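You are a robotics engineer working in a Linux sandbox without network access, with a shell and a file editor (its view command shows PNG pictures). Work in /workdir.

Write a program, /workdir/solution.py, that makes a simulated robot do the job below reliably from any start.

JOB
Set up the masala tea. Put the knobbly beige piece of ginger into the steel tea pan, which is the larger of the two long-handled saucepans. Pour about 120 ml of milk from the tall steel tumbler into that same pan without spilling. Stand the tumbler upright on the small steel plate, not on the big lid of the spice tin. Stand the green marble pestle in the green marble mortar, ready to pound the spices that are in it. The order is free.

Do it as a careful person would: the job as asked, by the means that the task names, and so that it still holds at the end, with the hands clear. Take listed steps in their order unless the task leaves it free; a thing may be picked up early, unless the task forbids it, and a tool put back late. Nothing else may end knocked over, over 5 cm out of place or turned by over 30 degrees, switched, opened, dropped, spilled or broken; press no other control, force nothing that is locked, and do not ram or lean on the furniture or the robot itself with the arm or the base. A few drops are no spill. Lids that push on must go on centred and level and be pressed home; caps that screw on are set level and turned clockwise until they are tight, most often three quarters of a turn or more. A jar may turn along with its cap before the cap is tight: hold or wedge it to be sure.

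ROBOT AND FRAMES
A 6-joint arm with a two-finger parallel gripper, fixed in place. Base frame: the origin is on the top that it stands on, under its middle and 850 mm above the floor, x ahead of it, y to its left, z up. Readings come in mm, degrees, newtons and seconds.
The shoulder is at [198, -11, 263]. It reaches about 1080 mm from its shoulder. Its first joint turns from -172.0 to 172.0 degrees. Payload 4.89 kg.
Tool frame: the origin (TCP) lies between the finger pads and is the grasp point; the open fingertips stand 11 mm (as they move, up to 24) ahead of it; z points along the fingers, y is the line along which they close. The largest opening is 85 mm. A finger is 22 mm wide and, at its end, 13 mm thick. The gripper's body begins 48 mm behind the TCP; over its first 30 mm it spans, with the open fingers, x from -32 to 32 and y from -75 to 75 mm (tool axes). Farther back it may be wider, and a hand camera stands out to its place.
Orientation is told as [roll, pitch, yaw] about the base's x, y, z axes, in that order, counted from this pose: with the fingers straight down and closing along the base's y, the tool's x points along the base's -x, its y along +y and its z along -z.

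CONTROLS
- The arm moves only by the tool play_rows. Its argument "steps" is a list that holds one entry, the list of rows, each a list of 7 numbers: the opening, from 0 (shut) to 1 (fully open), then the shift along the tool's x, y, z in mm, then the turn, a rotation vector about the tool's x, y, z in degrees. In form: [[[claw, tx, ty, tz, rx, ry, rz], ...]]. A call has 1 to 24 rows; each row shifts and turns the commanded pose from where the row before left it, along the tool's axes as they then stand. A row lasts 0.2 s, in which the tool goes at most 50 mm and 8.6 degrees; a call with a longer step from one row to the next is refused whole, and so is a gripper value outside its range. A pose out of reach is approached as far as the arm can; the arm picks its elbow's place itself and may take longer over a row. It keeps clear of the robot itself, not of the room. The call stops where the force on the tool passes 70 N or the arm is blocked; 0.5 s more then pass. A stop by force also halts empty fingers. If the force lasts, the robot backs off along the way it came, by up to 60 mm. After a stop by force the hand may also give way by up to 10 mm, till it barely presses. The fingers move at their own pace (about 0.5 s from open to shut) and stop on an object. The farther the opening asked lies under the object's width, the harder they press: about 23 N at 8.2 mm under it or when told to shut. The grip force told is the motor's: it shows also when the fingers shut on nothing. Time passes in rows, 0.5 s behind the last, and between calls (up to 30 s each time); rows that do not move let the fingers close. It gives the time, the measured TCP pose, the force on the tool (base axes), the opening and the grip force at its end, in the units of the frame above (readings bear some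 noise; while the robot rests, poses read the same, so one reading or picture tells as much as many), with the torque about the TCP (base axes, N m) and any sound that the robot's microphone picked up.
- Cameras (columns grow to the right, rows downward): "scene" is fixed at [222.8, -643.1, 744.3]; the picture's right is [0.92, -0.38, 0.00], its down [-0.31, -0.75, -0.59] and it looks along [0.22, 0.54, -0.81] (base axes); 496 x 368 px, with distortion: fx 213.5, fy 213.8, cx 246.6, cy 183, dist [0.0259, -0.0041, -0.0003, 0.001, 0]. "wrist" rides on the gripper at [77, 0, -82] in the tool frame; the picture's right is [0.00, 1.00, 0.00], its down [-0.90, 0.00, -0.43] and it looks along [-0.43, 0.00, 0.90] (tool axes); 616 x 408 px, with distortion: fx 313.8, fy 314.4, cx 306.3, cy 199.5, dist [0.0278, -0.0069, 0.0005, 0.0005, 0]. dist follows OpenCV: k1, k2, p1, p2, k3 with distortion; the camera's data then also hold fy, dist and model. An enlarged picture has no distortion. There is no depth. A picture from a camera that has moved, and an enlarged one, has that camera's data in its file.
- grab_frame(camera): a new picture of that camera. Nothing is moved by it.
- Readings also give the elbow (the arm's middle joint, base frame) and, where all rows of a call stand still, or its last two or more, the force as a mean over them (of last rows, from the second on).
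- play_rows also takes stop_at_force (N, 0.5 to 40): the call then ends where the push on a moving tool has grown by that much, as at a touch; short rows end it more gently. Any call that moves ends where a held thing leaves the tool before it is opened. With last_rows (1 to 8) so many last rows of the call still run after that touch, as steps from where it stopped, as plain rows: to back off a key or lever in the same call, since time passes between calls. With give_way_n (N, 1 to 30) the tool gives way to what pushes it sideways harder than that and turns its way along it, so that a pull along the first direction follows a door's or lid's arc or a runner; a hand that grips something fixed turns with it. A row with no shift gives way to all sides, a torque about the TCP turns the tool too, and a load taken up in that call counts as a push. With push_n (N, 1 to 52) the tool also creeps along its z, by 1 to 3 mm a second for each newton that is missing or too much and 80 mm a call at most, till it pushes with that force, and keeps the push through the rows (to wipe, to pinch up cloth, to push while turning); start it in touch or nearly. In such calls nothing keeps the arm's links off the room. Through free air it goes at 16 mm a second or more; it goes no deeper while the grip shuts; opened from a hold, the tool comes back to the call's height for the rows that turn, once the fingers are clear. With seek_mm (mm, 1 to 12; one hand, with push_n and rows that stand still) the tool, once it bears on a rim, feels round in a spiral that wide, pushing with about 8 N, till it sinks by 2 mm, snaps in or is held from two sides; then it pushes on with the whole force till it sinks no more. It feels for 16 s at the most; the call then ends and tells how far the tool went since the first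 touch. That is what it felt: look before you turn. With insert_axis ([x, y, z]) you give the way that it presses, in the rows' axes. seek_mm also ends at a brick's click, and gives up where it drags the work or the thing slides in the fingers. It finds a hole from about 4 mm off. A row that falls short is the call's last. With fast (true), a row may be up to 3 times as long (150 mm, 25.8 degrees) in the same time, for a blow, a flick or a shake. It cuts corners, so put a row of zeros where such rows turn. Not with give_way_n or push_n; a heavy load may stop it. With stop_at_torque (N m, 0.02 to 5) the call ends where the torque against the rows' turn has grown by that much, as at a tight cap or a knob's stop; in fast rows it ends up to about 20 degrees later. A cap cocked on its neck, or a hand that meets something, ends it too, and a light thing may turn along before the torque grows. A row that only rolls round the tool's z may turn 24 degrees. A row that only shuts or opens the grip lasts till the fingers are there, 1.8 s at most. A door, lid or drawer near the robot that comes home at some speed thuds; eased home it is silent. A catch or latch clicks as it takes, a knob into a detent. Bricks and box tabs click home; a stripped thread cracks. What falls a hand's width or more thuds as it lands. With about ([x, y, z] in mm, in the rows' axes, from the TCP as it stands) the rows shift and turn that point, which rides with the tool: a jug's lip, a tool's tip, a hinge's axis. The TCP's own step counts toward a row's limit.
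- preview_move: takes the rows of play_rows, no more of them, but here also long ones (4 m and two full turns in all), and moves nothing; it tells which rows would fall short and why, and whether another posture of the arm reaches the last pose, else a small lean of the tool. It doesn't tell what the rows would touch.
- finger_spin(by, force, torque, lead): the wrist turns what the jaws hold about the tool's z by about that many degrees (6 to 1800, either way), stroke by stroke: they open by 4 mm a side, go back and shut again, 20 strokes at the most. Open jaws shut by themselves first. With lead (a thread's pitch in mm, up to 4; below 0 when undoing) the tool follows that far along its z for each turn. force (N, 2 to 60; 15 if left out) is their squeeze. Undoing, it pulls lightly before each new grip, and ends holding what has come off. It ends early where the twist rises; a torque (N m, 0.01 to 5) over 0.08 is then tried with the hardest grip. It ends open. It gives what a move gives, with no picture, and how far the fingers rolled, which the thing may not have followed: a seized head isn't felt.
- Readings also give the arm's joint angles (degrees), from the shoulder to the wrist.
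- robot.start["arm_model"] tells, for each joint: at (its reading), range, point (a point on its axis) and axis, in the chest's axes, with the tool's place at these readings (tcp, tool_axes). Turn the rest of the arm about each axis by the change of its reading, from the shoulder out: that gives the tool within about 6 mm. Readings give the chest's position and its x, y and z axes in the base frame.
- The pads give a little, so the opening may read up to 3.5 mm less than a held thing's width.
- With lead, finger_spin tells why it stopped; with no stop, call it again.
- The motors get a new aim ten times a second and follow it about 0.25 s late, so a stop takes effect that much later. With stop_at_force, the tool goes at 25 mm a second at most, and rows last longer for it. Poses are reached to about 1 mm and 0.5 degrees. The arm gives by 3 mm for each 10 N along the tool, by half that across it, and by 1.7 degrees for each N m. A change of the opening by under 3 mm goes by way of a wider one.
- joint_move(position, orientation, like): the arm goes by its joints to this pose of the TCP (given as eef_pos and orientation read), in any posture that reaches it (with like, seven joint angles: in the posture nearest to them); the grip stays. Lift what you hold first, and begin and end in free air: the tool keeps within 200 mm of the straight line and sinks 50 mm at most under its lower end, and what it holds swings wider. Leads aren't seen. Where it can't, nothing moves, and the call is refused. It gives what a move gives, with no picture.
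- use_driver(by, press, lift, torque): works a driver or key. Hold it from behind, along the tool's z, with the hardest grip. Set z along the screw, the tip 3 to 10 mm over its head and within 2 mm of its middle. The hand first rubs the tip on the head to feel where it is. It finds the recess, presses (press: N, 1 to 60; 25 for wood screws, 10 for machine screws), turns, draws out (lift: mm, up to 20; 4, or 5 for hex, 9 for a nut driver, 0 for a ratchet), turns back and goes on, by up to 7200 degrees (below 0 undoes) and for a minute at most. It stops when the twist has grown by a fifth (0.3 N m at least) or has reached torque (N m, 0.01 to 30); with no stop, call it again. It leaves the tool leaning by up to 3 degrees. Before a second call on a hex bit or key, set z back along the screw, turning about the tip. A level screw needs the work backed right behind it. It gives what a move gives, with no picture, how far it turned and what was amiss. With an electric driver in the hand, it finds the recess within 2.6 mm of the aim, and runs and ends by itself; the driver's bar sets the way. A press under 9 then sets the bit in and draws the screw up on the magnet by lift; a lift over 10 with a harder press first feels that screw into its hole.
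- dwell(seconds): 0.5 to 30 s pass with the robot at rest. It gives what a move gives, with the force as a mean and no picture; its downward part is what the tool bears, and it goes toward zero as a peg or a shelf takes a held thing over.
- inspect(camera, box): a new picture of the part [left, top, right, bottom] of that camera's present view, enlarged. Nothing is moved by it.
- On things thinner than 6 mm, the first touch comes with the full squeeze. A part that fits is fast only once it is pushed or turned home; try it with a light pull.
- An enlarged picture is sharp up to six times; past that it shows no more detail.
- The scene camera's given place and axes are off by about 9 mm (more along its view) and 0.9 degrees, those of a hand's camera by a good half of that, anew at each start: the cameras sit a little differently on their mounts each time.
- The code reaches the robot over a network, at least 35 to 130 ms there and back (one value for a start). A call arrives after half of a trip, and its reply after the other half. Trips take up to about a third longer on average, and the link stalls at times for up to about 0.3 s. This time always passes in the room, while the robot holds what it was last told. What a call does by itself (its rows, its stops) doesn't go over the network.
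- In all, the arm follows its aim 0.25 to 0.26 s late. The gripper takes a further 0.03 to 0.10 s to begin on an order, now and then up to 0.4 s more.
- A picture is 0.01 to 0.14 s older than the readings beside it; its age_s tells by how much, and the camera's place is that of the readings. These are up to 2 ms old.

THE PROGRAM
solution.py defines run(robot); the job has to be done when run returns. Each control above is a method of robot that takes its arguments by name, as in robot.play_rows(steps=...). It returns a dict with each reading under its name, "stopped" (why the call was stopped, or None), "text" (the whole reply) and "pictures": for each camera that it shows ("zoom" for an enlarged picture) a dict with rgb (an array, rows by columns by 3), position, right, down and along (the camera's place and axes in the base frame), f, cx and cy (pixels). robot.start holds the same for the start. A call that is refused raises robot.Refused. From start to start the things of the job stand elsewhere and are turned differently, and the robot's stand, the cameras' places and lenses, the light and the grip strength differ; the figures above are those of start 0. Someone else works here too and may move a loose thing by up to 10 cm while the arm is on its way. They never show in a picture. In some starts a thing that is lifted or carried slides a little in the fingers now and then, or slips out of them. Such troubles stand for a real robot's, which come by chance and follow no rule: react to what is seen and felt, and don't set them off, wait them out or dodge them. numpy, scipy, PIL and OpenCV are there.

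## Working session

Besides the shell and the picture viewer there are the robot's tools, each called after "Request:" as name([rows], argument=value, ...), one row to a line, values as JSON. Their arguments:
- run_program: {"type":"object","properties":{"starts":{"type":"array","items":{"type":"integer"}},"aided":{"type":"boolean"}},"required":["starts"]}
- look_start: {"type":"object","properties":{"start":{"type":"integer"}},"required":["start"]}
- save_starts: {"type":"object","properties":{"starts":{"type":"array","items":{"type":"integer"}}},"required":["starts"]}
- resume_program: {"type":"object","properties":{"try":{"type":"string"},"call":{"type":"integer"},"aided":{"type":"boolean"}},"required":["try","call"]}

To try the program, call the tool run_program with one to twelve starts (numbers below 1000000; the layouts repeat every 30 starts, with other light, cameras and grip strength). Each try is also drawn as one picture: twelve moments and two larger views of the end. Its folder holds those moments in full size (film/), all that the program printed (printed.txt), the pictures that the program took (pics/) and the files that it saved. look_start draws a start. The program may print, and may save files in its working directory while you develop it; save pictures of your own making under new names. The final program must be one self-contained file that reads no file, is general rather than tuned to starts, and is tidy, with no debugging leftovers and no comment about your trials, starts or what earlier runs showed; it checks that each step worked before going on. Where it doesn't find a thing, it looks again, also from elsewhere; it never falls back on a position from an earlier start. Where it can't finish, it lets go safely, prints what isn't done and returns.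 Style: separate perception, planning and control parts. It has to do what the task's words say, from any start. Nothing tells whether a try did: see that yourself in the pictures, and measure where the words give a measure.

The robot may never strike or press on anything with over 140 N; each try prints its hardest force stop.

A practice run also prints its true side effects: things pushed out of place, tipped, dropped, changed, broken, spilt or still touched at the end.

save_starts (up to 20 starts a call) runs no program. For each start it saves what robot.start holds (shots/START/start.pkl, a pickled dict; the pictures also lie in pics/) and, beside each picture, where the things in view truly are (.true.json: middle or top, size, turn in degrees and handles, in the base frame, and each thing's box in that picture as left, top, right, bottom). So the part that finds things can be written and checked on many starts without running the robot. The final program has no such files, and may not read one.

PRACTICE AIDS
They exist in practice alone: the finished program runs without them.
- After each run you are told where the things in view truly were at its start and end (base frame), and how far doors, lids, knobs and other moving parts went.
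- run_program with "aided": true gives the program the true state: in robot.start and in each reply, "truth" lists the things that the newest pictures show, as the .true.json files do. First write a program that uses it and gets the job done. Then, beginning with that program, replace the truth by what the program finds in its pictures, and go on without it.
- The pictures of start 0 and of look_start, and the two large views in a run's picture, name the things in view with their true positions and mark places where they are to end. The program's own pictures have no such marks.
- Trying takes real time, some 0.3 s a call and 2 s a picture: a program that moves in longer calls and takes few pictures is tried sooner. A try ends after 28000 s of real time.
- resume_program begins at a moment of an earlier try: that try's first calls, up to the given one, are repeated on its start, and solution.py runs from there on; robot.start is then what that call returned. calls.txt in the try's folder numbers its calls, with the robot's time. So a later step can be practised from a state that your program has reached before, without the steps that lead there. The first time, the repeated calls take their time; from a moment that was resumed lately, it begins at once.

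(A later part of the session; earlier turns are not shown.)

```bash
cd /workdir && cat src/p2_plan.py
```

```text
# ======================================================================================
# Planning: the arm's kinematics, clearances, routes and grasps
# ======================================================================================

SHOULDER = np.array([60.0, 0.0, 263.0])     # on the first joint's axis
UPPER_ARM, FOREARM, WRIST_SIDE, WRIST_LINK, WRIST_TO_TOOL = 425.0, 392.2, 133.5, 100.0, 242.0
WINDOW_SILL = 125.0                         # how far things on the wall stand out from it
CLUTTER_DEPTH, CLUTTER_TOP = 235.0, 170.0   # the strip along the wall where other things stand
ROOM_TO_GRASP = 3.5                         # with a smaller gap, a thing is shoved into the open first
RAKE_OPENING, RAKE_RUN_UP = 7.0, 16.0
TUMBLER_GRASP = 36.0                        # how far under its rim the tumbler is held
CARRY_TILT = 28.0                           # a tilt of the tumbler that lets the camera see past it
STAND_BACK = 170.0                          # how far short of the pan the tumbler waits
POUR_LAG = (0.8, 0.014)                     # a brisk pour's tilt beyond the brim-full one, and more for each ml
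JOINT_LIMITS = np.array([(-103, 120), (-80, 105), (17, 152), (-55, 255), (12, 168), (-170, 170)])


def solve_arm(poses):
    """Joint angles of the elbow-up posture (NaN out of reach), and the skeleton's points."""
    axes = pose_axes(poses)
    x, z = axes[..., 0], axes[..., 2]
    wrist = poses[:, :3] - WRIST_TO_TOOL * z - SHOULDER
    with np.errstate(invalid="ignore"):
        pan = bearing(wrist) - np.degrees(np.arcsin(WRIST_SIDE / np.hypot(*wrist[:, :2].T)))
        ahead, side = heading(pan), heading(pan + 90)
        link = unit(np.cross(z, side))
        knuckle = wrist - WRIST_LINK * link
        reach, rise = (knuckle * ahead).sum(1), knuckle[:, 2]
        bend = np.arccos((reach ** 2 + rise ** 2 - UPPER_ARM ** 2 - FOREARM ** 2)
                         / (2 * UPPER_ARM * FOREARM))
    lean = np.arctan2(reach, rise) - np.arctan2(FOREARM * np.sin(bend),
                                                UPPER_ARM + FOREARM * np.cos(bend))
    nod = np.degrees(lean + bend - np.arctan2((link * ahead).sum(1), link[:, 2])) + 90
    swing = np.degrees(np.arccos((z * side).sum(1)))
    roll = np.degrees(np.arctan2((np.cross(x, link) * z).sum(1), -(link * x).sum(1)))
    joints = np.stack([pan, np.degrees(lean), np.degrees(bend), (nod + 80) % 360 - 80, swing, roll], 1)
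    elbow = UPPER_ARM * (ahead * np.sin(lean)[:, None] + UP * np.cos(lean)[:, None])
    return joints, dict(side=side, link=link, wrist=wrist + SHOULDER,
                        knuckle=knuckle + SHOULDER, elbow=elbow + SHOULDER)


def hand_shape(opening, hold=None):
    """Balls (x, y, z, radius) in the tool frame that outline the gripper, its camera and its load."""
    y, tip = opening / 2, fingertip(opening)
    knuckle = 62 + 7 * opening / MAX_OPENING
    balls = []
    for s in (-1, 1):
        balls += [(x, s * (y + t), tip - d, 0) for x in (-11, 0, 11) for t in (0, 13)
                  for d in (0, 12, 25, 37)]
        for x in (-14, 0, 14):
            balls += [(x, s * (y + 22), tip - 42, 1), (x, s * (y + 32), tip - 50, 1),
                      (x, s * max(knuckle, y + 32), tip - 72, 2), (x, s * knuckle, tip - 98, 2)]
        balls += [(s * 32, t, -48, 2) for t in (-30, 0, 30)]
        balls += [(s * 19, t * (y + 8), tip - 44, 1) for t in (-1, 1)]
    balls += [(0, 0, z, 48) for z in (-97, -130, -165, -200, -240, -260)]
    balls += [(50, 0, -98, 16), (82, 0, -92, 30)]
    if hold is not None and hold.name == "tumbler":
        for t in np.linspace(0, 1, 5):
            ring = circle(hold.foot + t * RIMS["tumbler"].height * hold.axis, hold.axis,
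                          TUMBLER_FOOT + t * (RIMS["tumbler"].radius - TUMBLER_FOOT), 12)[0]
            balls += [(*point, 0) for point in ring]
    elif hold is not None:
        steps = np.linspace(14, 87, 6) if hold.name == "pestle" else [0]
        balls += [(*(hold.foot + s * hold.axis), 14) for s in steps]
    return np.array(balls, float)


def between(a, b, count):
    t = np.linspace(0, 1, count)[None, :, None]
    return a[:, None] * (1 - t) + b[:, None] * t


def segment_distance(points, a, b):
    along = (b - a)[:, None]
    offset = points - a[:, None]
    t = np.clip((offset * along).sum(-1) / (along * along).sum(-1), 0, 1)
    return np.linalg.norm(offset - t[..., None] * along, axis=-1)


def prism_distance(level, vertical):
    """The signed distance to a prism, from those to its outline and to its top."""
    return (np.hypot(np.maximum(level, 0), np.maximum(vertical, 0))
            + np.minimum(np.maximum(level, vertical), 0))


def post(centre, radius, top):
    return lambda p: prism_distance(np.hypot(p[..., 0] - centre[0], p[..., 1] - centre[1]) - radius,
                                    p[..., 2] - top)


def block(centre, yaw, half_length, half_depth, top, corner=14.0):
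    def distance(p):
        offset = p - at_height(centre, 0)
        level = prism_distance(np.abs(offset @ heading(yaw)) - half_length + corner,
                               np.abs(offset @ heading(yaw + 90)) - half_depth + corner) - corner
        return prism_distance(level, p[..., 2] - top)
    return distance


def rod(a, b, radius):
    def distance(p):
        t = np.clip((p - a) @ (b - a) / ((b - a) @ (b - a)), 0, 1)
        return np.linalg.norm(p - a - t[..., None] * (b - a), axis=-1) - radius
    return distance


def vessel(rim, inner, outer, floor):
    """A round vessel that narrows toward the worktop."""
    def distance(p):
        r = np.hypot(p[..., 0] - rim[0], p[..., 1] - rim[1])
        outside = r - outer + 0.45 * np.clip(24 - p[..., 2], 0, 24)
        wall = prism_distance(np.maximum(outside, inner - r), p[..., 2] - rim[2])
        return np.minimum(wall, prism_distance(outside, p[..., 2] - floor))
    return distance


class Room:
    """What the arm has to keep clear of, as signed distance functions by name."""

    def __init__(self, kitchen, without=()):
        solids = {"stand": block((20, 0), 0, 145, 235, 108)}
        counter = kitchen.counter
        if counter is not None:
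            solids["wall"] = lambda p: counter.wall - WINDOW_SILL - p @ counter.inward
            solids["clutter"] = lambda p: prism_distance(counter.wall - CLUTTER_DEPTH - p @ counter.inward,
                                                         p[..., 2] - CLUTTER_TOP)
        if kitchen.burner is not None:
            solids["stove"] = block(kitchen.stove_point(*STOVE_MIDDLE), bearing(counter.along) - 2,
                                    *STOVE_HALF, STOVE_TOP + 1)
            solids["burner"] = post(kitchen.burner, 97, PAN_FLOOR - 3)
            for number, knob in enumerate(STOVE_KNOBS):
                solids[f"knob {number}"] = post(kitchen.stove_point(*knob), 26, STOVE_TOP - 3)
        for name, (centre, axis) in kitchen.things.items():
            if name == "pan":
                solids[name] = vessel(centre, 71, 77, PAN_FLOOR)
                solids["handle"] = rod(at_height(centre + 90 * kitchen.handle, 198),
                                       at_height(centre + 219 * kitchen.handle, 218), 15)
            elif name == "mortar":
                solids[name] = vessel(centre, 36, MORTAR_RADIUS, MORTAR_FLOOR)
            elif name == "pestle":
                solids[name] = rod(centre - 39 * axis, centre + 39 * axis, PESTLE_RADIUS + 1)
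            elif name == "ginger":
                solids[name] = post(centre, 15, centre[2] + GINGER_HEIGHT / 2)
            else:
                solids[name] = post(centre, RIMS[name].radius + 2, centre[2] + 1)
        self.solids = {name: solid for name, solid in solids.items() if name not in without}

    def distance(self, points):
        return np.min([solid(points) for solid in self.solids.values()], axis=0)

    def clearance(self, poses, shape):
        """Each pose's least gap to the room; far below zero where the arm cannot take the pose."""
        joints, arm = solve_arm(poses)
        hand = poses[:, None, :3] + np.einsum("nij,mj->nmi", pose_axes(poses), shape[:, :3])
        side = arm["side"]
        forearm = arm["elbow"] + 7 * side, arm["knuckle"] - 127 * side
        upper_arm = SHOULDER + 138 * side, arm["elbow"] + 138 * side
        links = np.concatenate([between(arm["wrist"], arm["knuckle"] - 15 * arm["link"], 4),
                                between(arm["knuckle"], arm["knuckle"] - 145 * side, 4),
                                between(*forearm, 8)], 1)
        points = np.concatenate([hand, links], 1)
        radii = np.concatenate([shape[:, 3], np.full(links.shape[1], 62.0)])
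        gap = (self.distance(points) - radii).min(1)
        base = np.broadcast_to(SHOULDER, side.shape)
        for a, b, radius in ((*forearm, 52), (*upper_arm, 68), (base, upper_arm[0], 75),
                             (base - 200 * UP, base, 85)):
            to_arm = (segment_distance(hand, a, b) - shape[:, 3]).min(1) - radius
            gap = np.minimum(gap, 20 + 2 * to_arm)          # the arm's own shape needs less margin
        with np.errstate(invalid="ignore"):
            possible = ((joints > JOINT_LIMITS[:, 0]) & (joints < JOINT_LIMITS[:, 1])).all(1)
            possible &= (points[..., 2] - radii).min(1) > -2.5
        return np.where(possible, gap, -1e3)


def straight(a, b):
    """Closely spaced poses along the straight line from a to b."""
    change = b - a
    change[3] = wrap(change[3])
    count = int(max(np.linalg.norm(change[:3]) / 6, np.abs(change[3:]).max() / 3)) + 2
    return a + np.linspace(0, 1, count)[:, None] * change


def sweep(a, b):
    """Poses from a to b round the first joint, with the hand turning the way its wrist allows."""
    def arm_plane(radius, azimuth):
        return azimuth - np.degrees(np.arcsin(np.minimum(WRIST_SIDE / radius, 1)))

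    def polar(pose):
        radius, azimuth = apart(pose, SHOULDER), bearing(pose[:3] - SHOULDER)
        return np.array([radius, azimuth, pose[2],
                         wrap(pose[3] - 180 - arm_plane(radius, azimuth)), pose[4]])

    p, q = polar(a), polar(b)
    count = int(max(np.linalg.norm(b[:3] - a[:3]) / 12, np.abs(q - p)[3:].max() / 3)) + 2
    share = np.linspace(0, 1, count)
    radius, azimuth, z, yaw, pitch = (p + share[:, None] * (q - p)).T
    place = SHOULDER + radius[:, None] * heading(azimuth)
    poses = np.column_stack([place[:, :2], z, yaw + 180 + arm_plane(radius, azimuth), pitch])
    if (np.abs(solve_arm(poses)[0][:, 4] - 90) > 68).any():     # dip the fingers under the wrist's axis
        poses[:, 4] -= np.maximum(pitch - 66, 0) * np.minimum(5 * np.minimum(share, 1 - share), 1)
    return poses


def plain_routes(a, b):
    """Ways from a to b, the lowest first: across; up, across and down; or round through open space."""
    heights = [z for z in (130, 170, 210, 250, 290, 330, 380) if z > min(a[2], b[2])]
    for z in [0] + heights:
        rise, sink = (make_pose(at_height(p, max(p[2], z)), *p[3:]) for p in (a, b))
        yield np.vstack([straight(a, rise)[:-1], sweep(rise, sink), straight(sink, b)[1:]])
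    across = sweep(a, b)
    for middle in across[[len(across) // 2, -1, 0]]:
        radius = np.clip(apart(middle, SHOULDER), 480, 620)
        for z in (250, 330, 400):
            via = make_pose(at_height(SHOULDER + radius * heading(bearing(middle[:3] - SHOULDER)), z), *middle[3:])
            yield np.vstack([sweep(a, via), sweep(via, b)[1:]])


def sidestep_routes(a, b):
    """Ways that begin or end with a level step, to get out from under something or in under it."""
    for direction in heading(np.arange(0.0, 360.0, 60.0)):
        out, into = shifted(a, 90 * direction), shifted(b, 90 * direction)
        for route in plain_routes(out, b):
            yield np.vstack([straight(a, out)[:-1], route])
        for route in plain_routes(a, into):
            yield np.vstack([route, straight(into, b)[1:]])


def plan_route(room, a, b, shape, routes=plain_routes, margin=30.0):
    """The first way from a to b that keeps the margin, else the clearest if it will do, else None."""
    wanted = min(room.clearance(np.array([a, b]), shape).min() - 1, margin)
    best, best_gap = None, max(min(wanted, wanted / 2), -50)
    for route in routes(a, b):
        if not (np.abs(np.diff(solve_arm(route)[0], axis=0)) < 40).all():
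            continue
        gap = room.clearance(route, shape).min()
        if gap >= max(wanted, -50):
            return route
        if gap > best_gap:
            best, best_gap = route, gap
    return best


def ways_to(room, start, paths, shape):
    """Each of the paths whose beginning can be reached, with the route there."""
    for routes, count in ((plain_routes, 20), (sidestep_routes, 4)):
        for path in paths[:count]:
            route = plan_route(room, start, path[0], shape, routes)
            if route is not None:
                yield path, route


def rank(room, options, shape, least_gap=1.0):
    """The clear paths among the (penalty, path of poses) options, the best first.

    Besides its penalty, an option pays for tight gaps, a stretched elbow and a strained wrist.
    """
    if not options:
        return []
    paths = np.array([path for _, path in options])
    poses = paths.reshape(-1, 5)
    gaps = np.concatenate([room.clearance(part, shape) for part in np.array_split(poses, len(poses) // 400 + 1)])
    gaps = gaps.reshape(len(paths), -1).min(1)
    joints = np.nan_to_num(solve_arm(poses)[0]).reshape(len(paths), -1, 6)
    strain = np.maximum(35 - joints[..., 2], 0) + 0.6 * np.maximum(np.abs(joints[..., 4] - 90) - 45, 0)
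    costs = np.array([penalty for penalty, _ in options]) + strain.max(1) + 300 / (np.maximum(gaps, 0) + 3)
    clear = (gaps > least_gap) & (np.ptp(joints[..., 5], axis=1) < 150)
    clear &= ((joints > JOINT_LIMITS[:, 0] + 3) & (joints < JOINT_LIMITS[:, 1] - 3)).all((1, 2))
    return [paths[index] for index in np.argsort(costs) if clear[index]]


def view_pose(target, distance, yaw, slant, lift=0.0):
    """The pose whose camera sees the target along a ray slanted from straight down toward yaw.

    The target shows lift degrees above the picture's middle.
    """
    eye = target - distance * (heading(yaw) * sind(slant) - UP * cosd(slant))
    return pose_with(CAMERA_IN_HAND, eye, yaw, slant - lift + CAMERA_TILT)


def view_options(room, target, distance, yaw, slant=0.0, hold=None, firm=False, earlier=()):
    """Poses that give a free view of the target, near the wished one and unlike earlier ones."""
    lift = 0.0 if hold is None else 22.0
    slants = slant + np.array([0, 15, -15, 30, -30, 45])
    if hold is not None and hold.name == "tumbler":
        slants = [upright_pitch(hold) - CARRY_TILT + lift - CAMERA_TILT]
    options = []
    for swing in np.arange(-180.0, 180.0, 20.0):
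        for candidate in slants:
            pose = view_pose(target, distance, yaw + swing, candidate, lift)
            eye = pose[:3] + pose_axes(pose) @ CAMERA_IN_HAND
            gap = room.distance(target + np.linspace(0.2, 1, 12)[:, None] * (eye - target)).min()
            options.append((0.6 * abs(candidate - slant) + (0.3 if firm else 0.04) * abs(swing)
                            + 2.0 * max(20 - gap, 0)
                            + sum(40 * (angle_between(unit(eye - target), unit(other - target)) < 20)
                                  for other in earlier), [pose]))
    return options


def approach(pose, distance):
    """The straight way in along the fingers."""
    return [backed_off(pose, d) for d in np.linspace(distance, 0, 5)]


def descent(pose, height):
    return [shifted(pose, h * UP) for h in np.linspace(height, 0, 5)]


def along_worktop(way_in, way):
    """The way in, a level stretch by way, and the same way out."""
    return [*way_in, *(shifted(way_in[-1], share * way) for share in np.linspace(0.2, 1, 5)), shifted(way_in[0], way)]


def low_grasp(point, floor, yaw, pitch, width):
    """The pose with its pads round a low point and the fingertips' corners about at the floor."""
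    z = floor + fingertip(width) * cosd(pitch) + 11 * abs(sind(pitch))
    x = -8 * sind(pitch)
    return pose_with(np.array([x, 0, (z + x * sind(pitch) - point[2]) / cosd(pitch)]), point, yaw, pitch)


def ginger_grasps(ginger, firm=False):
    """Best from straight above and across the piece; a leaning hand only gets it with the pads' corners."""
    floor = ginger.centre[2] - GINGER_HEIGHT / 2
    return [(1.2 * abs(pitch) + 12 * abs(sind(2 * swing)) + 20 * abs(sind(swing)),
             approach(low_grasp(ginger.centre, floor + 0.3, bearing(ginger.axis) + swing, pitch, 20), 70))
            for swing in np.arange(0.0, 360.0, 15.0)
            for pitch in ((0, 8, -8) if firm else (0, 8, -8, 16, -16, 24, -24, 36, -36))]


def ginger_rakes(ginger, way):
    """Down beyond the piece, along the worktop so as to push it by way, and up again."""
    floor = ginger.centre[2] - GINGER_HEIGHT / 2
    options = []
    for flip, pitch in ((180, 22), (180, 30), (180, 38), (0, -22), (0, -30), (0, -38)):
        behind = low_grasp(ginger.centre - 36 * unit(way), floor + 2.0, bearing(way) + flip, pitch, RAKE_OPENING)
        options.append((0.3 * abs(pitch), along_worktop(descent(behind, 70), way + RAKE_RUN_UP * unit(way))))
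    return options


def ginger_releases(pan, hold):
    """Down into the pan, as deep as the knuckles allow."""
    return [(0.8 * drop + 0.1 * abs(ahead),
             descent(pose_with(hold.foot, at_height(pan + ahead * heading(yaw), PAN_FLOOR + 8 + drop), yaw, pitch),
                     150 - drop))
            for yaw in np.arange(0.0, 360.0, 15.0) for pitch in (15, 25, 35)
            for ahead in (0, 15, 30) for drop in (8, 16, 24, 36)]


def tumbler_grasps(rim):
    """From the side, well above the milk's weight, with the palm just clear of the rim."""
    point = rim.centre - TUMBLER_GRASP * UP
    return [(2 * (80 - pitch), approach(make_pose(point - 5 * heading(yaw), yaw, pitch), distance))
            for yaw in np.arange(0.0, 360.0, 6.0) for pitch, distance in ((80, 100), (75, 90), (70, 80))]


def pestle_grasps(pestle, firm=True):
    """On the shaft and leaning over the knob, so that the hand can then hold the pestle on end.

    Unless firm, also steeper and by the knob alone, about which it would swing if lifted.
    """
    rise = np.degrees(np.arcsin(np.clip(pestle.axis[2], -1, 1)))
    places, leans = (14, 22, 28, 34), (28, 35, 42, 50, 58)
    if not firm:
        places, leans = (*places, 38, 42), (*leans, 21, 14, 7, 0)
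    options = []
    for yaw in np.arange(0.0, 360.0, 15.0) if rise > 80 else [bearing(-pestle.axis)]:
        for along, lean in product(places, leans):
            point = pestle.centre + along * pestle.axis
            pose = (low_grasp(point, 2.0, yaw, lean - rise, 30) if point[2] < 20
                    else pose_with(np.array([0, 0, 12.0]), point, yaw, lean - rise))
            penalty = (1.2 * abs(along - 22) + 0.7 * abs(lean - 42)) * (1.0 if firm else 0.2)
            options += [(penalty, approach(pose, 75)), (penalty + 3, descent(pose, 75))]
    return options


def pestle_drags(pestle, way):
    return [(penalty, along_worktop(path, way)) for penalty, path in pestle_grasps(pestle, firm=False)]


def plan_shove(room, counter, name, thing, shape):
    """Clear paths that rake the ginger or drag the pestle, past all else, to where a firm grasp has room."""
    if name == "ginger":
        grasps, shoves, direction = ginger_grasps, ginger_rakes, bearing(SHOULDER - thing.centre)
        body, distances = thing.centre[None], (100, 70, 140, 45, 180)
    else:
        grasps, shoves, direction = pestle_grasps, pestle_drags, bearing(thing.axis)
        body, distances = at_height(thing.centre, 30) + np.outer([-42, -21, 0, 21, 42], thing.axis), (65, 45, 100, 140)
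    least = min(room.distance(body).min() - 1.5, 18)
    ways = [distance * heading(direction + swing) for distance in distances for swing in (0, 15, -15, 30, -30, 45, -45)]
    ways = [way for way in ways if counter.holds(body + way, 28).all() and room.distance(body + way).min() > 21
            and room.distance(np.linspace(body, body + way, 12)).min() > least]
    for gap, way in product((6.0, 1.0), ways):
        paths = rank(room, shoves(thing, way), shape, gap)
        if paths and all(rank(room, grasps(Piece(thing.centre + share * way, thing.axis), True), shape, 6.0)
                         for share in (0.85, 1.15)):
            return paths
    return []


def upright_pitch(hold):
    """The hand's pitch at which the held thing is upright."""
    return np.degrees(np.arctan2(hold.axis[0], -hold.axis[2]))


def standing(hold, foot, yaw):
    """The pose in which the held thing stands upright with its foot at that point."""
    return pose_with(hold.foot, foot, yaw, upright_pitch(hold))


def stand_options(hold, foot, height):
    """Straight down onto the foot's place, then out along the fingers."""
    poses = [standing(hold, foot + 6 * UP, yaw) for yaw in np.arange(0.0, 360.0, 6.0)]
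    return [(0.0, descent(pose, height - 6) + approach(pose, 100)[-2::-1]) for pose in poses]


def bed_options(hold, mortar):
    """As onto the mortar's floor, but beginning above the far side of its top."""
    return [(penalty, [standing(hold, mortar - MORTAR_TOP_RADIUS * heading(path[0][3]) + 20 * UP, path[0][3]), *path])
            for penalty, path in stand_options(hold, at_height(mortar, MORTAR_FLOOR), 55)]


def milk_held(tilt):
    """The millilitres that the tumbler can hold at this tilt."""
    bottom, lip, depth = TUMBLER_INSIDE
    z = (np.arange(200) + 0.5) / 200 * depth
    radius = bottom + (lip - bottom) * z / depth
    shore = np.clip((lip - (depth - z) * cosd(tilt) / sind(tilt)) / radius, -1, 1)
    return (radius ** 2 * (np.arccos(shore) - shore * np.sqrt(1 - shore ** 2))).mean() * depth / 1000


def tilt_holding(millilitres):
    tilts = np.arange(100.0, 4.0, -1.0)
    return float(np.interp(millilitres, [milk_held(tilt) for tilt in tilts], tilts))


def pouring_tilt(held, wanted):
    """The tilt at which a brisk pour lets out the wanted part of the millilitres held."""
    return tilt_holding(held - wanted) + POUR_LAG[0] + POUR_LAG[1] * wanted


def tumbler_slide(hold):
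    """How far the tumbler has slid up in the fingers."""
    return hold.foot @ hold.axis + RIMS["tumbler"].height - TUMBLER_GRASP


def lip_of(hold):
    """The point in the hand where the milk leaves the tumbler."""
    radius, height = RIMS["tumbler"]
    return hold.foot + height * hold.axis + (radius - 1) * np.cross(hold.axis, [0, 1, 0])


def pour_pose(hold, spot, yaw, tilt):
    """The pose at this tilt with the lip over the spot, and the tumbler's foot above the pan's rim."""
    rise = 14 + (RIMS["tumbler"].height + 10) * cosd(min(tilt + 5, 90))
    return pose_with(lip_of(hold), spot + rise * UP, yaw, upright_pitch(hold) - tilt)


def pour_options(hold, pan, tilt):
    """Pours from any side, beginning far enough back to see the pan.

    Best with the lip past the pan's middle, so that drips fall inside.
    """
    options = []
    for yaw in np.arange(0.0, 360.0, 6.0):
        back = pour_pose(hold, pan - STAND_BACK * heading(yaw) + 20 * UP, yaw, CARRY_TILT)
        for ahead in (18, 9, 0, -10, -20):
            pour = [pour_pose(hold, pan + ahead * heading(yaw), yaw, t) for t in np.linspace(CARRY_TILT, tilt, 4)]
            options.append((0.6 * (18 - ahead), [*np.linspace(back, pour[0], 4)[:-1], *pour]))
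    return options


def pour_spot(path, pan):
    """The point, level with the pan's rim, over which one of those pours keeps the lip."""
    return pan + at_height(path[3] - path[0], 0) - STAND_BACK * heading(path[0, 3])
```

```bash
cd /workdir && head -c 29000 src/p1_see.py
```

```text
# ======================================================================================
# Perception: calibrated pictures, and finding the things in them
# ======================================================================================

Piece = namedtuple("Piece", "centre axis")              # the pestle's axis runs from head to knob
Hold = namedtuple("Hold", "name foot axis")             # a held thing, in the tool frame
Fit = namedtuple("Fit", "centre axis support")


class Counter(namedtuple("Counter", "along inward front")):
    """The worktop: its two directions, and how far inward its front edge is."""

    @property
    def wall(self):
        return self.front + WORKTOP_DEPTH

    def point(self, u, v, z=0.0):
        return u * self.along + v * self.inward + z * UP

    def holds(self, points, border=0.0):
        depth = points @ self.inward
        return (depth > self.front + border) & (depth < self.wall - border)


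class View:
    """A picture with its camera's geometry.

    mount corrects the camera's given place (shift, then turn, in the hand's axes), and
    neutral is the colour that grey things have in this camera.
    """

    def __init__(self, picture, hand_axes=np.eye(3), mount=np.zeros(6), neutral=None):
        self.picture, self.hand_axes = picture, hand_axes
        self.focal = np.array([picture["f"], picture.get("fy", picture["f"])])
        self.middle = np.array([picture["cx"], picture["cy"]])
        self.dist = np.array(picture.get("dist", np.zeros(5)), float)
        self.rgb = np.asarray(picture["rgb"], np.float32) + 6
        self.size = np.array(self.rgb.shape[1::-1])
        self.light = np.log(self.rgb.mean(-1))
        self.neutral = self.dark_tint() if neutral is None else neutral
        self.remount(mount)

    def remount(self, mount):
        axes = np.array([self.picture[k] for k in ("right", "down", "along")], float)
        self.eye = self.picture["position"] + self.hand_axes @ mount[:3]
        self.axes = axes @ turn(self.hand_axes @ mount[3:]).T
        return self

    def dark_tint(self):
        """The colour of the darker parts of the picture, which are mostly the grey worktop."""
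        low, high = np.percentile(self.light, (12, 40))
        pixels = self.rgb[(self.light >= low) & (self.light <= high)]
        return np.median(pixels / pixels.mean(1, keepdims=True), axis=0)

    def colours(self):
        """The white-balanced picture, and its log ratios of red to green and green to blue."""
        rgb = cv2.GaussianBlur(self.rgb / self.neutral.astype(np.float32), (0, 0), 0.7)
        return rgb, np.log(rgb[..., 0] / rgb[..., 1]), np.log(rgb[..., 1] / rgb[..., 2])

    def project(self, points):
        local = (points - self.eye) @ self.axes.T
        depth = np.maximum(local[..., 2], 1e-3)
        x, y = np.clip(local[..., 0] / depth, -2, 2), np.clip(local[..., 1] / depth, -2, 2)
        k1, k2, p1, p2 = self.dist[:4]
        r2 = x * x + y * y
        gain = 1 + k1 * r2 + k2 * r2 * r2
        return np.stack([x * gain + 2 * p1 * x * y + p2 * (r2 + 2 * x * x),
                         y * gain + 2 * p2 * x * y + p1 * (r2 + 2 * y * y)], -1) * self.focal + self.middle

    def inside(self, pixels, border=2):
        return ((pixels >= border) & (pixels <= self.size - 1 - border)).all(-1)

    def shows(self, point, border=20):
        return bool(self.inside(self.project(point), border))

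    def rays(self, pixels):
        flat = ((np.asarray(pixels, float) - self.middle) / self.focal).reshape(-1, 1, 2)
        flat = cv2.undistortPoints(flat, np.eye(3), self.dist).reshape(-1, 2)
        return unit(np.column_stack([flat, np.ones(len(flat))]) @ self.axes)

    def on_level(self, pixels, z):
        """Where these pixels' rays meet the height z."""
        rays = self.rays(pixels)
        return self.eye + rays * (z - self.eye[2]) / np.minimum(rays[:, 2:], -1e-3)

    def sample(self, image, pixels):
        pixels = pixels.astype(np.float32)
        return cv2.remap(image.astype(np.float32), pixels[..., 0], pixels[..., 1], cv2.INTER_LINEAR,
                         borderMode=cv2.BORDER_REPLICATE)

    def outline(self, centre, radius, bottom, top):
        """The mask of the pixels that an upright cylinder covers."""
        mask = np.zeros(self.light.shape, np.uint8)
        points = np.vstack([circle(at_height(centre, z), UP, radius, 32)[0] for z in (bottom, top)])
        points = points[(points - self.eye) @ self.axes[2] > 10]
        if len(points) > 2:
            cv2.fillConvexPoly(mask, cv2.convexHull(self.project(points).round().astype(np.int32)), 1)
        return mask > 0


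def level_grid(low, high, step, z):
    x, y = np.meshgrid(np.arange(low[0], high[0], step), np.arange(low[1], high[1], step))
    return np.stack([x, y, np.full(x.shape, float(z))], -1)


def blobs(mask, least):
    """The pixels (column, row) of each connected patch of at least that size."""
    _, labels, stats, _ = cv2.connectedComponentsWithStats(mask.astype(np.uint8))
    return [np.argwhere(labels == i)[:, ::-1].astype(float)
            for i in np.flatnonzero(stats[1:, cv2.CC_STAT_AREA] >= least) + 1]


def spread(points):
    """The middle of level points, the compass direction of their long side, and both extents."""
    middle = points.mean(0)
    variances, directions = np.linalg.eigh(np.cov(points[:, :2].T))
    return middle, bearing(directions[:, 1]), np.sqrt(12 * np.maximum(variances[::-1], 0))


def marble_green(view):
    """How much greener than grey each pixel is, in light or shade; zero for other hues."""
    rgb, _, yellow = view.colours()
    return np.where((yellow > -0.06) & (yellow < 0.24), (rgb[..., 1] - rgb[..., 0]) / (rgb[..., 1] + 30), 0)


def find_marble(view):
    """The rough place of the green marble things within the arm's reach, or None."""
    best, best_area = None, 1200.0
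    for pixels in blobs(marble_green(view) > 0.085, 12):
        points = view.on_level(pixels, 35.0)
        middle, _, extent = spread(points)
        area = extent.prod()
        if 250 < np.hypot(*middle[:2]) < 1100 and middle[0] > 0 and extent[0] < 260 and area > best_area:
            best, best_area = middle, area
    return best


def find_counter(views):
    """The worktop, from its long straight front edge against the reddish floor; or None."""
    grid = level_grid((100, -1000), (1200, 900), 3, 0)
    points, normals = [], []
    for view in views:
        pixels = view.project(grid)
        floor = (view.sample(view.colours()[1], pixels) > 0.15).astype(np.float32)
        dy, dx = np.gradient(cv2.GaussianBlur(floor, (0, 0), 1.2))
        edge = view.inside(pixels, 8) & (np.hypot(dx, dy) > 0.24)
        points.append(grid[edge])
        normals.append(-heading(np.degrees(np.arctan2(dy[edge], dx[edge]))))
    points, normals = np.vstack(points), np.vstack(normals)
    on_edge = np.zeros(len(points), bool)
    for inward in heading(np.arange(0.0, 360.0, 1.0)):
        facing, depth = normals @ inward > 0.95, points @ inward
        counts, depths = np.histogram(depth[facing], np.arange(-1000, 0, 5))
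        near = facing & (np.abs(depth - depths[np.argmax(np.convolve(counts, [1, 1, 1], "same"))] - 2.5) < 12)
        if near.sum() > on_edge.sum():
            on_edge = near
    if on_edge.sum() < 200:
        return None
    middle, direction, _ = spread(points[on_edge])
    along = heading(direction) * np.sign(cosd(direction))
    inward = np.cross(UP, along) * -np.sign(middle @ np.cross(UP, along))
    return Counter(along, inward, middle @ inward)


def edge_field(view, grid):
    """Edge directions on a level grid, as complex numbers of doubled angle and up to unit size."""
    pixels = view.project(grid)
    light = cv2.GaussianBlur(view.sample(view.light, pixels), (0, 0), 0.6)
    dy, dx = np.gradient(light)
    slope = dx + 1j * dy
    seen = view.inside(pixels)
    return seen * slope ** 2 / (np.abs(slope) ** 2 + 0.035 ** 2), seen


def ring_scores(view, kind, grid, step):
    """For each grid point, how well this kind of rim fits round it."""
    radius = RIMS[kind].radius
    field, seen = edge_field(view, grid)
    span = np.arange(-int(radius / step) - 3, int(radius / step) + 4) * step
    offset = span[None] + 1j * span[:, None]
    ring = np.exp(-0.5 * ((np.abs(offset) - radius) / 1.0) ** 2)
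    ring /= ring.sum()
    share = signal.fftconvolve(seen.astype(np.float32), ring, "same")
    score = signal.fftconvolve(field, ring * np.exp(-2j * np.angle(offset)), "same").real
    score /= np.maximum(share, 0.7)
    if kind == "mortar":
        band = (np.abs(np.abs(offset) - radius - 6) < 4).astype(np.float32)
        green = view.sample(view.colours()[1], view.project(grid)) < -0.07
        green = signal.fftconvolve(green * seen, band / band.sum(), "same") / np.maximum(share, 0.7)
        score = np.minimum(1.0, green + 0.1) * (score + green) / 2
    return score


def search_rim(views, kind, grid, step, allowed):
    """The three best allowed places on the grid for this kind of rim, as far as any fit."""
    scores = np.sort([ndimage.maximum_filter(ring_scores(view, kind, grid, step), 7)
                      for view in views], axis=0)
    score = allowed * ndimage.gaussian_filter(scores[-2:].mean(0), 2.0)
    places = []
    while len(places) < 3 and score.max() > 0.33:
        places.append(grid[np.unravel_index(np.argmax(score), score.shape)])
        score[np.linalg.norm(grid - places[-1], axis=-1) < 20] = 0
    return places


def fit_rim(view, kind, centre, axis=UP, reach=8.0, loose=False):
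    """Fits a rim to the edges near its expected outline: sliding level, or in any way if loose."""
    radius, sign = RIMS[kind].radius, 1.0 if kind == "mortar" else -1.0
    light = cv2.GaussianBlur(view.light, (0, 0), 0.6)
    _, outward = circle(centre, axis, radius, 96)
    scale = view.focal[0] / np.linalg.norm(centre - view.eye)
    tilts = outward[[0, 24]]

    def ring(p):
        if loose:
            return centre + p[:3] + radius * outward @ turn(p[3:] @ tilts).T
        return centre + [p[0], p[1], 0] + (radius + p[2]) * outward

    p = np.zeros(5 if loose else 3)
    for width in (reach, reach / 2, max(reach / 4, 1.5), 1.5):
        pixels = view.project(ring(p))
        normals = unit(np.roll(pixels, -1, 0) - np.roll(pixels, 1, 0) + 1e-9)[:, ::-1] * [1, -1]
        normals *= np.sign(((pixels - pixels.mean(0)) * normals).sum())
        span = max(width * scale, 2.0)
        offsets = np.linspace(-span, span, int(span * 4) + 1)
        lines = pixels[:, None] + offsets[:, None] * normals[:, None]
        slope = sign * (view.sample(light, lines + 0.7 * normals[:, None])
                        - view.sample(light, lines - 0.7 * normals[:, None]))
        best = np.argmax(slope * (1 - 0.3 * (offsets / span) ** 2), axis=1)
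        seen = view.inside(pixels, 3)
        used = seen & (slope[np.arange(len(best)), best] > 0.05)
        if used.sum() < 20:
            return Fit(centre, axis, 0.0)
        edges = lines[np.arange(len(best)), best]

        def misses(q):
            return ((view.project(ring(q)) - edges) * normals).sum(1)[used]

        p = optimize.least_squares(lambda q: np.append(misses(q), 0 if loose else 2 * scale * q[2]),
                                   p, loss="cauchy", f_scale=max(span / 5, 0.5)).x
    support = (np.abs(misses(p)) < max(0.9, 0.5 * scale)).sum() / max(seen.sum(), 64)
    if loose:
        return Fit(centre + p[:3], turn(p[3:] @ tilts) @ axis, support)
    return Fit(centre + [p[0], p[1], 0], axis, support if abs(p[2]) < min(1.5 + 0.03 * radius, 3.2) else 0.0)


def calibrate(sightings, mount):
    """The hand camera's mount error that makes all sightings of each rim agree on one place.

    A sighting is (view, label of the rim's stay at one place, its height, its middle's pixel).
    """
    labels = sorted({s[1] for s in sightings})
    which = np.array([labels.index(s[1]) for s in sightings])

    def places(mount):
        return np.array([view.remount(mount).on_level(pixel, z)[0, :2]
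                         for view, _, z, pixel in sightings])

    first = places(mount)
    noise = np.array([0.2 + (view.eye[2] - z) / 1200 for view, _, z, _ in sightings])[:, None]

    def misses(p):
        errors = (places(p[:6]) - p[6:].reshape(-1, 2)[which]) / noise
        return np.concatenate([errors.ravel(), p[:6] / [6, 6, 6, 0.6, 0.6, 0.6]])

    p = np.concatenate([mount] + [np.median(first[which == i], 0) for i in range(len(labels))])
    for scale in (8.0, 2.0):
        p = optimize.least_squares(misses, p, loss="cauchy", f_scale=scale, ftol=1e-4).x
    return p[:6]


def find_handle(views, pan):
    """The compass direction of the pan's handle: the spoke with an edge along both its sides."""
    grid = level_grid(pan[:2] - 240, pan[:2] + 240, 2.0, 212.0)
    directions = np.arange(-180.0, 180.0, 1.0)
    along, across = np.meshgrid(np.arange(90.0, 215.0, 4.0), np.arange(-14.0, 15.0, 2.0))
    spokes = (pan + along[..., None] * heading(directions)[:, None, None]
              + across[..., None] * heading(directions + 90)[:, None, None])
    cells = np.round((spokes - grid[0, 0]) / 2.0).astype(int)
    total = np.zeros(len(directions))
    for view in views:
        field = edge_field(view, grid)[0][cells[..., 1], cells[..., 0]]
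        lines = -(field * np.exp(-2j * np.radians(directions))[:, None, None]).real.mean(2)
        total += np.minimum(lines[:, :5].max(1), lines[:, -5:].max(1))
    return directions[np.argmax(ndimage.gaussian_filter1d(total, 1.5, mode="wrap"))]


def ginger_patches(view, hidden=False):
    """The pixels of each beige patch."""
    rgb, red, yellow = view.colours()
    mask = (yellow > 0.22) & (yellow - red > 0.13) & (red > 0.02) & (red < 0.22)
    mask &= (rgb[..., 1] - rgb[..., 2] > 11) & ~np.asarray(hidden)
    return blobs(cv2.morphologyEx(mask.astype(np.uint8), cv2.MORPH_CLOSE, np.ones((3, 3))), 25)


def find_ginger(view, floor, hidden=False):
    """All patches of the ginger's colour and size, taken to lie on a surface at that height."""
    found = []
    for pixels in ginger_patches(view, hidden):
        if view.inside(pixels).all():
            middle, direction, extent = spread(view.on_level(pixels, floor + GINGER_HEIGHT / 2))
            if 16 < extent[0] < 38 and 11 < extent[1] < 29:
                found.append(Piece(middle, heading(direction)))
    return found


def pestle_cover(view, rays, pestle):
    """For each ray, how far the pestle covers it, from 0 to 1."""
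    eye = view.eye - pestle.centre
    along = rays @ pestle.axis
    nearest = (along * (eye @ pestle.axis) - rays @ eye) / np.maximum(1 - along ** 2, 1e-3)
    ends = np.sort([(s * PESTLE_HALF * pestle.axis - eye) @ rays.T for s in (-1, 1)], axis=0)
    depth = np.clip(nearest, *ends)[:, None] + np.linspace(-14, 14, 9)
    s = eye @ pestle.axis + depth * along[:, None]
    out = np.sqrt(np.maximum(eye @ eye + 2 * depth * (rays @ eye)[:, None] + depth ** 2 - s ** 2, 0))
    gap = np.maximum(out - np.interp(s, *PESTLE_PROFILE.T), np.abs(s) - PESTLE_HALF).min(1)
    return 0.5 - 0.5 * np.tanh(gap / max(0.6, np.linalg.norm(eye) / view.focal[0]))


def fit_pestle(view, model, starts, hidden):
    """Fits the outline of model(parameters) to the green pixels, from the best of these starts.

    Gives the pestle, and the share of its outline's area by which the picture disagrees.
    """
    guesses = [model(np.array(start, float)) for start in starts]
    region = np.zeros(view.light.shape, np.uint8)
    scale = view.focal[0] / np.linalg.norm(guesses[0].centre - view.eye)
    for guess in guesses:
        ends = view.project(guess.centre + np.outer([-1, 1], PESTLE_HALF * guess.axis)).round()
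        cv2.line(region, *(tuple(int(v) for v in end) for end in ends), 1, int(56 * scale) + 1)
    stride = max(1, int(round(scale * 0.9)))
    rows, columns = np.nonzero(((region > 0) & ~hidden)[::stride, ::stride])
    green = marble_green(view)[::stride, ::stride][rows, columns]
    if (green > 0.07).sum() < 30:
        return guesses[0], 1.0
    green = np.clip(green / np.percentile(green[green > 0.07], 75) * 3.0 - 1.05, 0, 1)
    rays = view.rays(np.column_stack([columns, rows]) * stride)
    fits = []
    for start in np.array(starts, float):
        fit = optimize.least_squares(lambda q: pestle_cover(view, rays, model(start + q)) - green,
                                     np.full(len(start), 0.01), max_nfev=25, ftol=1e-4)
        fits.append((2 * fit.cost, tuple(start + fit.x)))
    cost, best = min(fits)
    pestle = model(np.array(best))
    return pestle, cost / max(pestle_cover(view, rays, pestle).sum(), 1.0)


def mortar_outline(view, mortar):
    if mortar is None:
        return np.zeros(view.light.shape, bool)
    return (view.outline(mortar, MORTAR_RADIUS + 2, 22, RIMS["mortar"].height)
            | view.outline(mortar, MORTAR_RADIUS - 10, 0, 22))


def find_loose_pestle(view, mortar):
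    """The pestle where it lies or stands on the worktop, and its misfit."""
    hidden = mortar_outline(view, mortar)
    mask = (marble_green(view) > 0.08) & ~hidden
    found = [(None, 1.0)]
    for pixels in blobs(cv2.morphologyEx(mask.astype(np.uint8), cv2.MORPH_CLOSE, np.ones((3, 3))), 120):
        middle, direction, extent = spread(view.on_level(pixels, PESTLE_RADIUS))
        if extent[0] > 150 or not 12 < extent[1] < 55 or not view.inside(pixels).all():
            continue
        if extent[0] > 55:
            found.append(fit_pestle(view, lambda q: Piece(at_height(q, PESTLE_RADIUS), heading(q[2])),
                                    [(*middle[:2], direction), (*middle[:2], direction + 180)], hidden))
        if found[-1][1] > 0.1 and (mortar is None or apart(middle, mortar) > MORTAR_RADIUS + 40):
            found.append(fit_pestle(view, lambda q: Piece(at_height(q, PESTLE_HALF), UP),
                                    [view.on_level(pixels, 60.0).mean(0)[:2]], hidden))
    return min(found, key=lambda f: f[1])


def outline_contrast(view, image, centres, axes):
    """For each supposed pestle, how much higher the image is on it than just beside it."""
    centres, axes = centres[:, None], axes[:, None]
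    ray = unit(centres - view.eye)
    side, facing = unit(np.cross(axes, ray)), (axes * ray).sum(-1, keepdims=True)
    along, angles = np.linspace(-38, 42, 15)[:, None], np.linspace(-75, 75, 9)[:, None]
    spine, radius = centres + along * axes, np.interp(along, *PESTLE_PROFILE.T)
    across, beyond = side * sind(angles), unit(axes - facing * ray) * cosd(angles)
    knob = centres + 43 * axes + 15 * across + 7.5 * np.sqrt(1 + 3 * facing ** 2) * beyond

    def step(points, outward):
        inner, outer = (view.sample(image, view.project(points + d * outward)) for d in (-2.2, 2.2))
        return (inner - outer).sum(1)

    length = np.sqrt(1 - facing.ravel() ** 2)
    flanks = step(spine + radius * side, side) + step(spine - radius * side, -side)
    contrast = (length * flanks + step(knob, across + beyond)) / (length * 2 * len(along) + 2 * len(angles))
    return contrast * view.sample(image, view.project(spine)).mean(1)


def green_as_mortar(view, mortar):
    """How nearly each pixel is as green as the mortar's top; its inside is duller."""
    rgb = view.colours()[0]
    green = rgb[..., 1] - rgb[..., 0]
    top = np.median(view.sample(green, view.project(circle(mortar, UP, MORTAR_TOP_RADIUS, 24)[0][None])))
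    return np.clip(1.2 * green / max(top, 3.0), 0, 1)


def find_pestle_in_mortar(views, mortar):
    """The pestle standing or leaning head down in the mortar, and its misfit."""
    tilt, offset, height = PESTLE_LEANING
    upright = level_grid(mortar[:2] - 15, mortar[:2] + 16, 1.5, MORTAR_FLOOR + PESTLE_HALF + 1).reshape(-1, 3)
    way, ahead, aside = np.reshape(np.meshgrid(np.arange(0, 360, 2), [-3, 0, 3], np.linspace(-3, 3, 5)), (3, -1, 1))
    toward = heading(way.ravel())
    leaning = at_height(mortar, height) + (offset + ahead) * toward + aside * np.cross(UP, toward)
    centres = np.vstack([upright, leaning])
    axes = np.vstack([np.tile(UP, (len(upright), 1)), UP * cosd(tilt) + toward * sind(tilt)])
    contrast = np.mean([outline_contrast(view, green_as_mortar(view, mortar), centres, axes) for view in views], 0)
    best = np.argmax(contrast)
    return Piece(centres[best], axes[best]), 0.024 / max(contrast[best], 0.024)


def find_held_tumbler(view, frame):
    """How the tumbler sits in the hand, however it has slid or swung; and the share of its rim that fits."""
    place, axes = frame
    radius, height = RIMS["tumbler"]
    pitch, above, ahead = np.reshape(np.meshgrid(np.arange(48.0, 100.0, 3.0), np.arange(18.0, 76.0, 1.5),
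                                                 np.arange(-2.0, 25.0, 1.5)), (3, -1, 1))
    ups = axes[:, 0] * sind(pitch) - axes[:, 2] * cosd(pitch)
    forwards = np.cross(ups, axes[:, 1])
    centres = place + above * ups + ahead * forwards
    angles = np.arange(0.0, 360.0, 12.0)[:, None]
    outward = forwards[:, None] * cosd(angles) + axes[:, 1] * sind(angles)
    light = cv2.GaussianBlur(view.light, (0, 0), 1.5)
    inner, outer = (view.project(centres[:, None] + r * outward) for r in (radius - 1.2, radius + 1.6))
    steps = np.clip(view.sample(light, inner) - view.sample(light, outer), -0.25, 0.25)
    scores = (steps * view.inside(outer)).mean(1)
    fits = [fit_rim(view, "tumbler", centres[i], ups[i], reach=3.0, loose=True) for i in np.argsort(-scores)[:4]]
    best = max(fits, key=lambda fit: fit.support)
    axis = unit(axes.T @ best.axis * [1, 0, 1])
    return Hold("tumbler", (axes.T @ (best.centre - place) - height * axis) * [1, 0, 1], axis), best.support


class MilkGauge:
    """The amounts of milk, from all weighings of the empty hand and of the held tumbler."""

    def __init__(self):
        self.empty, self.held, self.full = [], [], None

    def begin_pour(self):
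        self.full = np.mean(self.held) if self.full is None else self.full
        self.held = []

    @property
    def left(self):
        return (np.mean(self.held) - np.mean(self.empty) - TUMBLER_WEIGHT) / MILK_N_PER_ML

    @property
    def poured(self):
        return 0.0 if self.full is None else (self.full - np.mean(self.held)) / MILK_N_PER_ML


class Kitchen:
    """What the pictures have shown: the hand camera's calibration, and where the things are."""

    def __init__(self):
        self.mount, self.neutral = np.zeros(6), None
        self.sightings, self.stays = [], dict.fromkeys(RIMS, 0)
        self.counter = self.burner = self.handle = None
        self.burner_is_sure = False
        self.things = {}

    def place(self, name):
        return self.things[name].centre if name in self.things else None

    def view(self, picture, hand_axes):
        return View(picture, hand_axes, self.mount, self.neutral)

    def stove_point(self, u, v):
        return at_height(self.burner, 0) + self.counter.point(u, v)

    def on_stove(self, point):
        if self.burner is None:
            return False
        offset = point - self.stove_point(*STOVE_MIDDLE)
        return (abs(offset @ self.counter.along) < STOVE_HALF[0] - 5
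                and abs(offset @ self.counter.inward) < STOVE_HALF[1] - 10)

    def read_counter(self, views):
        self.neutral = np.median([view.dark_tint() for view in views], axis=0)
        for view in views:
            view.neutral = self.neutral
        self.counter = find_counter(views) or self.counter

    def read_survey(self, views):
        """Finds all things anew from pictures that cover the worktop."""
        known, self.things = self.things, {}
        seen = {}
        for kind in RIMS:
            fits = self.rim_fits(views, kind, known[kind].centre) if kind in known else []
            if sum(fit.support for _, fit in fits) < 0.8:
                fits = self.rim_search(views, kind, self.counter.point(650, self.counter.front + 330), 620)
            if fits:
                seen[kind] = fits
                self.things[kind] = Piece(np.median([fit.centre for _, fit in fits], axis=0), UP)
        self.note_rims(seen)
        for view in views:
            view.remount(self.mount)
        if self.burner is None:
            self.counter = find_counter(views) or self.counter
        if "pan" in self.things:
            self.handle = heading(find_handle(views, self.place("pan")))
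            self.burner = self.burner if self.burner_is_sure else self.place("pan")
        self.search(views, "pestle")
        self.search(views, "ginger")

    def rim_fits(self, views, kind, guess, reach=12.0):
        fits = [(view, fit_rim(view, kind, guess, reach=reach)) for view in views if view.shows(guess, 8)]
        return [(view, fit) for view, fit in fits if fit.support > 0.55]

    def rim_search(self, views, kind, middle, span):
        """The fits of the best candidate within span of the middle that is none of the other things."""
        step = 2.0
        grid = level_grid(middle[:2] - span, middle[:2] + span, step, RIMS[kind].height)
        allowed = self.counter.holds(grid, -30) & (np.abs(grid[..., :2] - [20, 0]) > [140, 200]).any(-1)
        for other in set(RIMS) & set(self.things) - {kind}:
            if {kind, other} != {"tumbler", "plate"}:
                allowed &= (np.linalg.norm(grid[..., :2] - self.place(other)[:2], axis=-1)
                            > RIMS[other].radius + 0.6 * RIMS[kind].radius)
        candidates = [self.rim_fits(views, kind, place) for place in search_rim(views, kind, grid, step, allowed)]
        return max(candidates, key=lambda fits: sum(fit.support ** 3 for _, fit in fits), default=[])

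    def note_rims(self, seen):
        """Takes in new fits of rims: refines the calibration with them, then sets the places."""
        pixels = {kind: [view.project(fit.centre) for view, fit in fits] for kind, fits in seen.items()}
        if len(self.sightings) < 36:
            for kind in set(seen) & {"mortar", "pan", "tumbler", "plate"}:
                self.stays[kind] += len(seen[kind]) > 1 or apart(seen[kind][0][1].centre, self.place(kind)) > 6
                self.sightings += [(view, (kind, self.stays[kind]), fit.centre[2], pixel)
                                   for (view, fit), pixel in zip(seen[kind], pixels[kind]) if fit.support > 0.75]
            if self.sightings:
                self.mount = calibrate(self.sightings, self.mount)
        for kind, fits in seen.items():
            places = [view.remount(self.mount).on_level(pixel, fit.centre[2])[0]
                      for (view, fit), pixel in zip(fits, pixels[kind])]
            self.things[kind] = Piece(np.median(places, axis=0), UP)

    def ginger_candidates(self, view):
        """The ginger-like pieces on the worktop or the stove, outside the vessels."""
        hidden = mortar_outline(view, self.place("mortar"))
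        for kind in {"tin", "cup", "pan"} & set(self.things):
            hidden |= view.outline(self.place(kind), RIMS[kind].radius + 4,
                                   PAN_FLOOR if kind == "pan" else 0, RIMS[kind].height)
        found = [piece for floor in (0.0, STOVE_TOP) for piece in find_ginger(view, floor, hidden)
                 if self.on_stove(piece.centre) == (floor > 0)]
        return [piece for piece in found
                if self.counter.holds(piece.centre, -25) and 220 < np.hypot(*piece.centre[:2]) < 1130]

    def pestle_candidate(self, views):
        """The pestle's best fit in these pictures and its misfit: on the worktop, or else in the mortar."""
        mortar = self.place("mortar")
        found = [find_loose_pestle(view, mortar) for view in views]
        if mortar is not None and all(misfit > 0.12 for _, misfit in found):
            free = [view for view, fit in self.rim_fits(views, "mortar", mortar) if fit.support > 0.65]
            found += [find_pestle_in_mortar(free, mortar)] if free else []
        return min(found, key=lambda f: f[1])

    def search(self, views, name):
        """Takes the best candidate in these pictures as the thing's place, if there is one."""
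        if name == "pestle":
            pestle, misfit = self.pestle_candidate(views)
            if misfit < 0.25:
                self.things[name] = pestle
        elif name == "ginger":
            found = [piece for view in views for piece in self.ginger_candidates(view)]
            if found:
                self.things[name] = max(found, key=lambda a: sum(apart(a.centre, b.centre) < 12 for b in found))
        else:
            fits = self.rim_search(views, name, self.place(name), 240)
            if fits:
                self.things[name] = Piece(fits[-1][1].centre, UP)

    def confirm(self, view, name):
        """Whether the picture shows the thing where it is expected; if so, its place is refined."""
        expected = self.things[name]
        if name in RIMS:
            fits = self.rim_fits([view], name, expected.centre, 8.0)
            if fits:
                self.note_rims({name: fits})
                if name =
```

```bash
cd /workdir && tail -c +28900 src/p1_see.py; cat runs/018_start141/dbg.txt | tail -30; ls runs/018_start141 runs/020_start141; cat runs/020_start141/dbg.txt; cat runs/018_start141/printed.txt
```

```text
tre, 8.0)
            if fits:
                self.note_rims({name: fits})
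                if name == "pan" and not self.burner_is_sure:
                    self.burner, self.burner_is_sure = self.place("pan"), True
            return bool(fits)
        if name == "ginger":
            found = self.ginger_candidates(view)
        else:
            pestle, misfit = self.pestle_candidate([view])
            found = [pestle] if misfit < 0.16 and angle_between(pestle.axis, expected.axis) < 6 else []
        found = [piece for piece in found if np.linalg.norm(piece.centre - expected.centre) < 8]
        if found:
            from_above = angle_between(unit(view.eye - expected.centre), UP) < 12
            self.things[name] = found[0] if name == "pestle" or from_above else Piece(found[0].centre, expected.axis)
        return bool(found)

    def ginger_is_in_pan(self, view):
        pan = self.place("pan")
        return any(apart(piece.centre, pan) < RIMS["pan"].radius for piece in find_ginger(view, PAN_FLOOR))

[139] confirm plate True [ 351.2 -149.    12.5] az0 el90 pic22
[142] miss [3.2 0.3] [ 349.1 -156.4  106.1   59.7   78.4]
[144] find_held_tumbler hold foot[-54.6   0.   16.3] up78.0 0.83 pic23
[147] touch_down 4.32 [ 349.2 -148.3]
[149] stand_tumbler True
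[154] confirm tumbler True [ 351.3 -148.6  108.5] az0 el90 pic24
[159] confirm plate True [ 352.4 -148.3   12.5] az0 el90 pic25
[159] tumbler_on_plate True
[162] miss [3.7 0.5] [ 531.5 -237.5  450.2  134.8   25.5]
[172] miss [2.5 0.2] [ 549.4 -436.3  397.6  155.1   -7.5]
[180] survey dir-44.8 -146 h135 mortar [ 346.2 -424.8]; pan [ 793.4 -481. ]; tin [552.4  13.8]; tumbler [ 349.3 -149.3]; plate [ 352.6 -149. ]; cup [ 446.4 -241.1]; pestle [ 528.1 -480.6] -88
[185] confirm pestle True [ 527.8 -479.4   15.4] az-89 el0 pic30
[190] confirm pestle True [ 527.6 -478.6   15.4] az-89 el0 pic31
[198] take pestle [ 528.4 -510.1   27.2   91.5   42. ] w29.3 hold foot[53.5 -0.1 62.7] up-48.0
[202] confirm mortar True [ 346.1 -424.8   54. ] az0 el90 pic32
[207] touch_down 55.52 [ 299.7 -426.5]
[213] touch_down 21.14 [ 342.4 -411.9]
[215] rub 21.76
[217] rub 20.16
[219] rub 19.48
[222] rub 17.64
[226] touch_down 20.96 [ 352.8 -411.5]
[228] rub 20.24
[230] rub 19.76
[233] rub 18.06
[235] rub 17.34
[235] bed_pestle True
[244] confirm mortar True [ 346.  -426.6   54. ] az0 el90 pic33
[249] find_pestle_in_mortar [ 352.  -426.6   68.5] az0 el90 0.06 pic34
[249] pestle_stands True
runs/018_start141:
calls.txt
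dbg.txt
film.png
log.pkl
printed.txt
solution.py

runs/020_start141:
calls.txt
dbg.txt
film.png
log.pkl
printed.txt
solution.py
start [-2.9 12.7 21.1] [0.17, -0.18, 0.33]
press [-2.2 12.8 19. ] [-0.4, -0.69, 3.56]
press [-2.6 13.  18.6] [-0.09, -0.45, 3.98]
free [-2.5 13.  27.9] [0.01, 0.02, -1.96]
calls 249 pics 35 cpu 43 t 637.6
```

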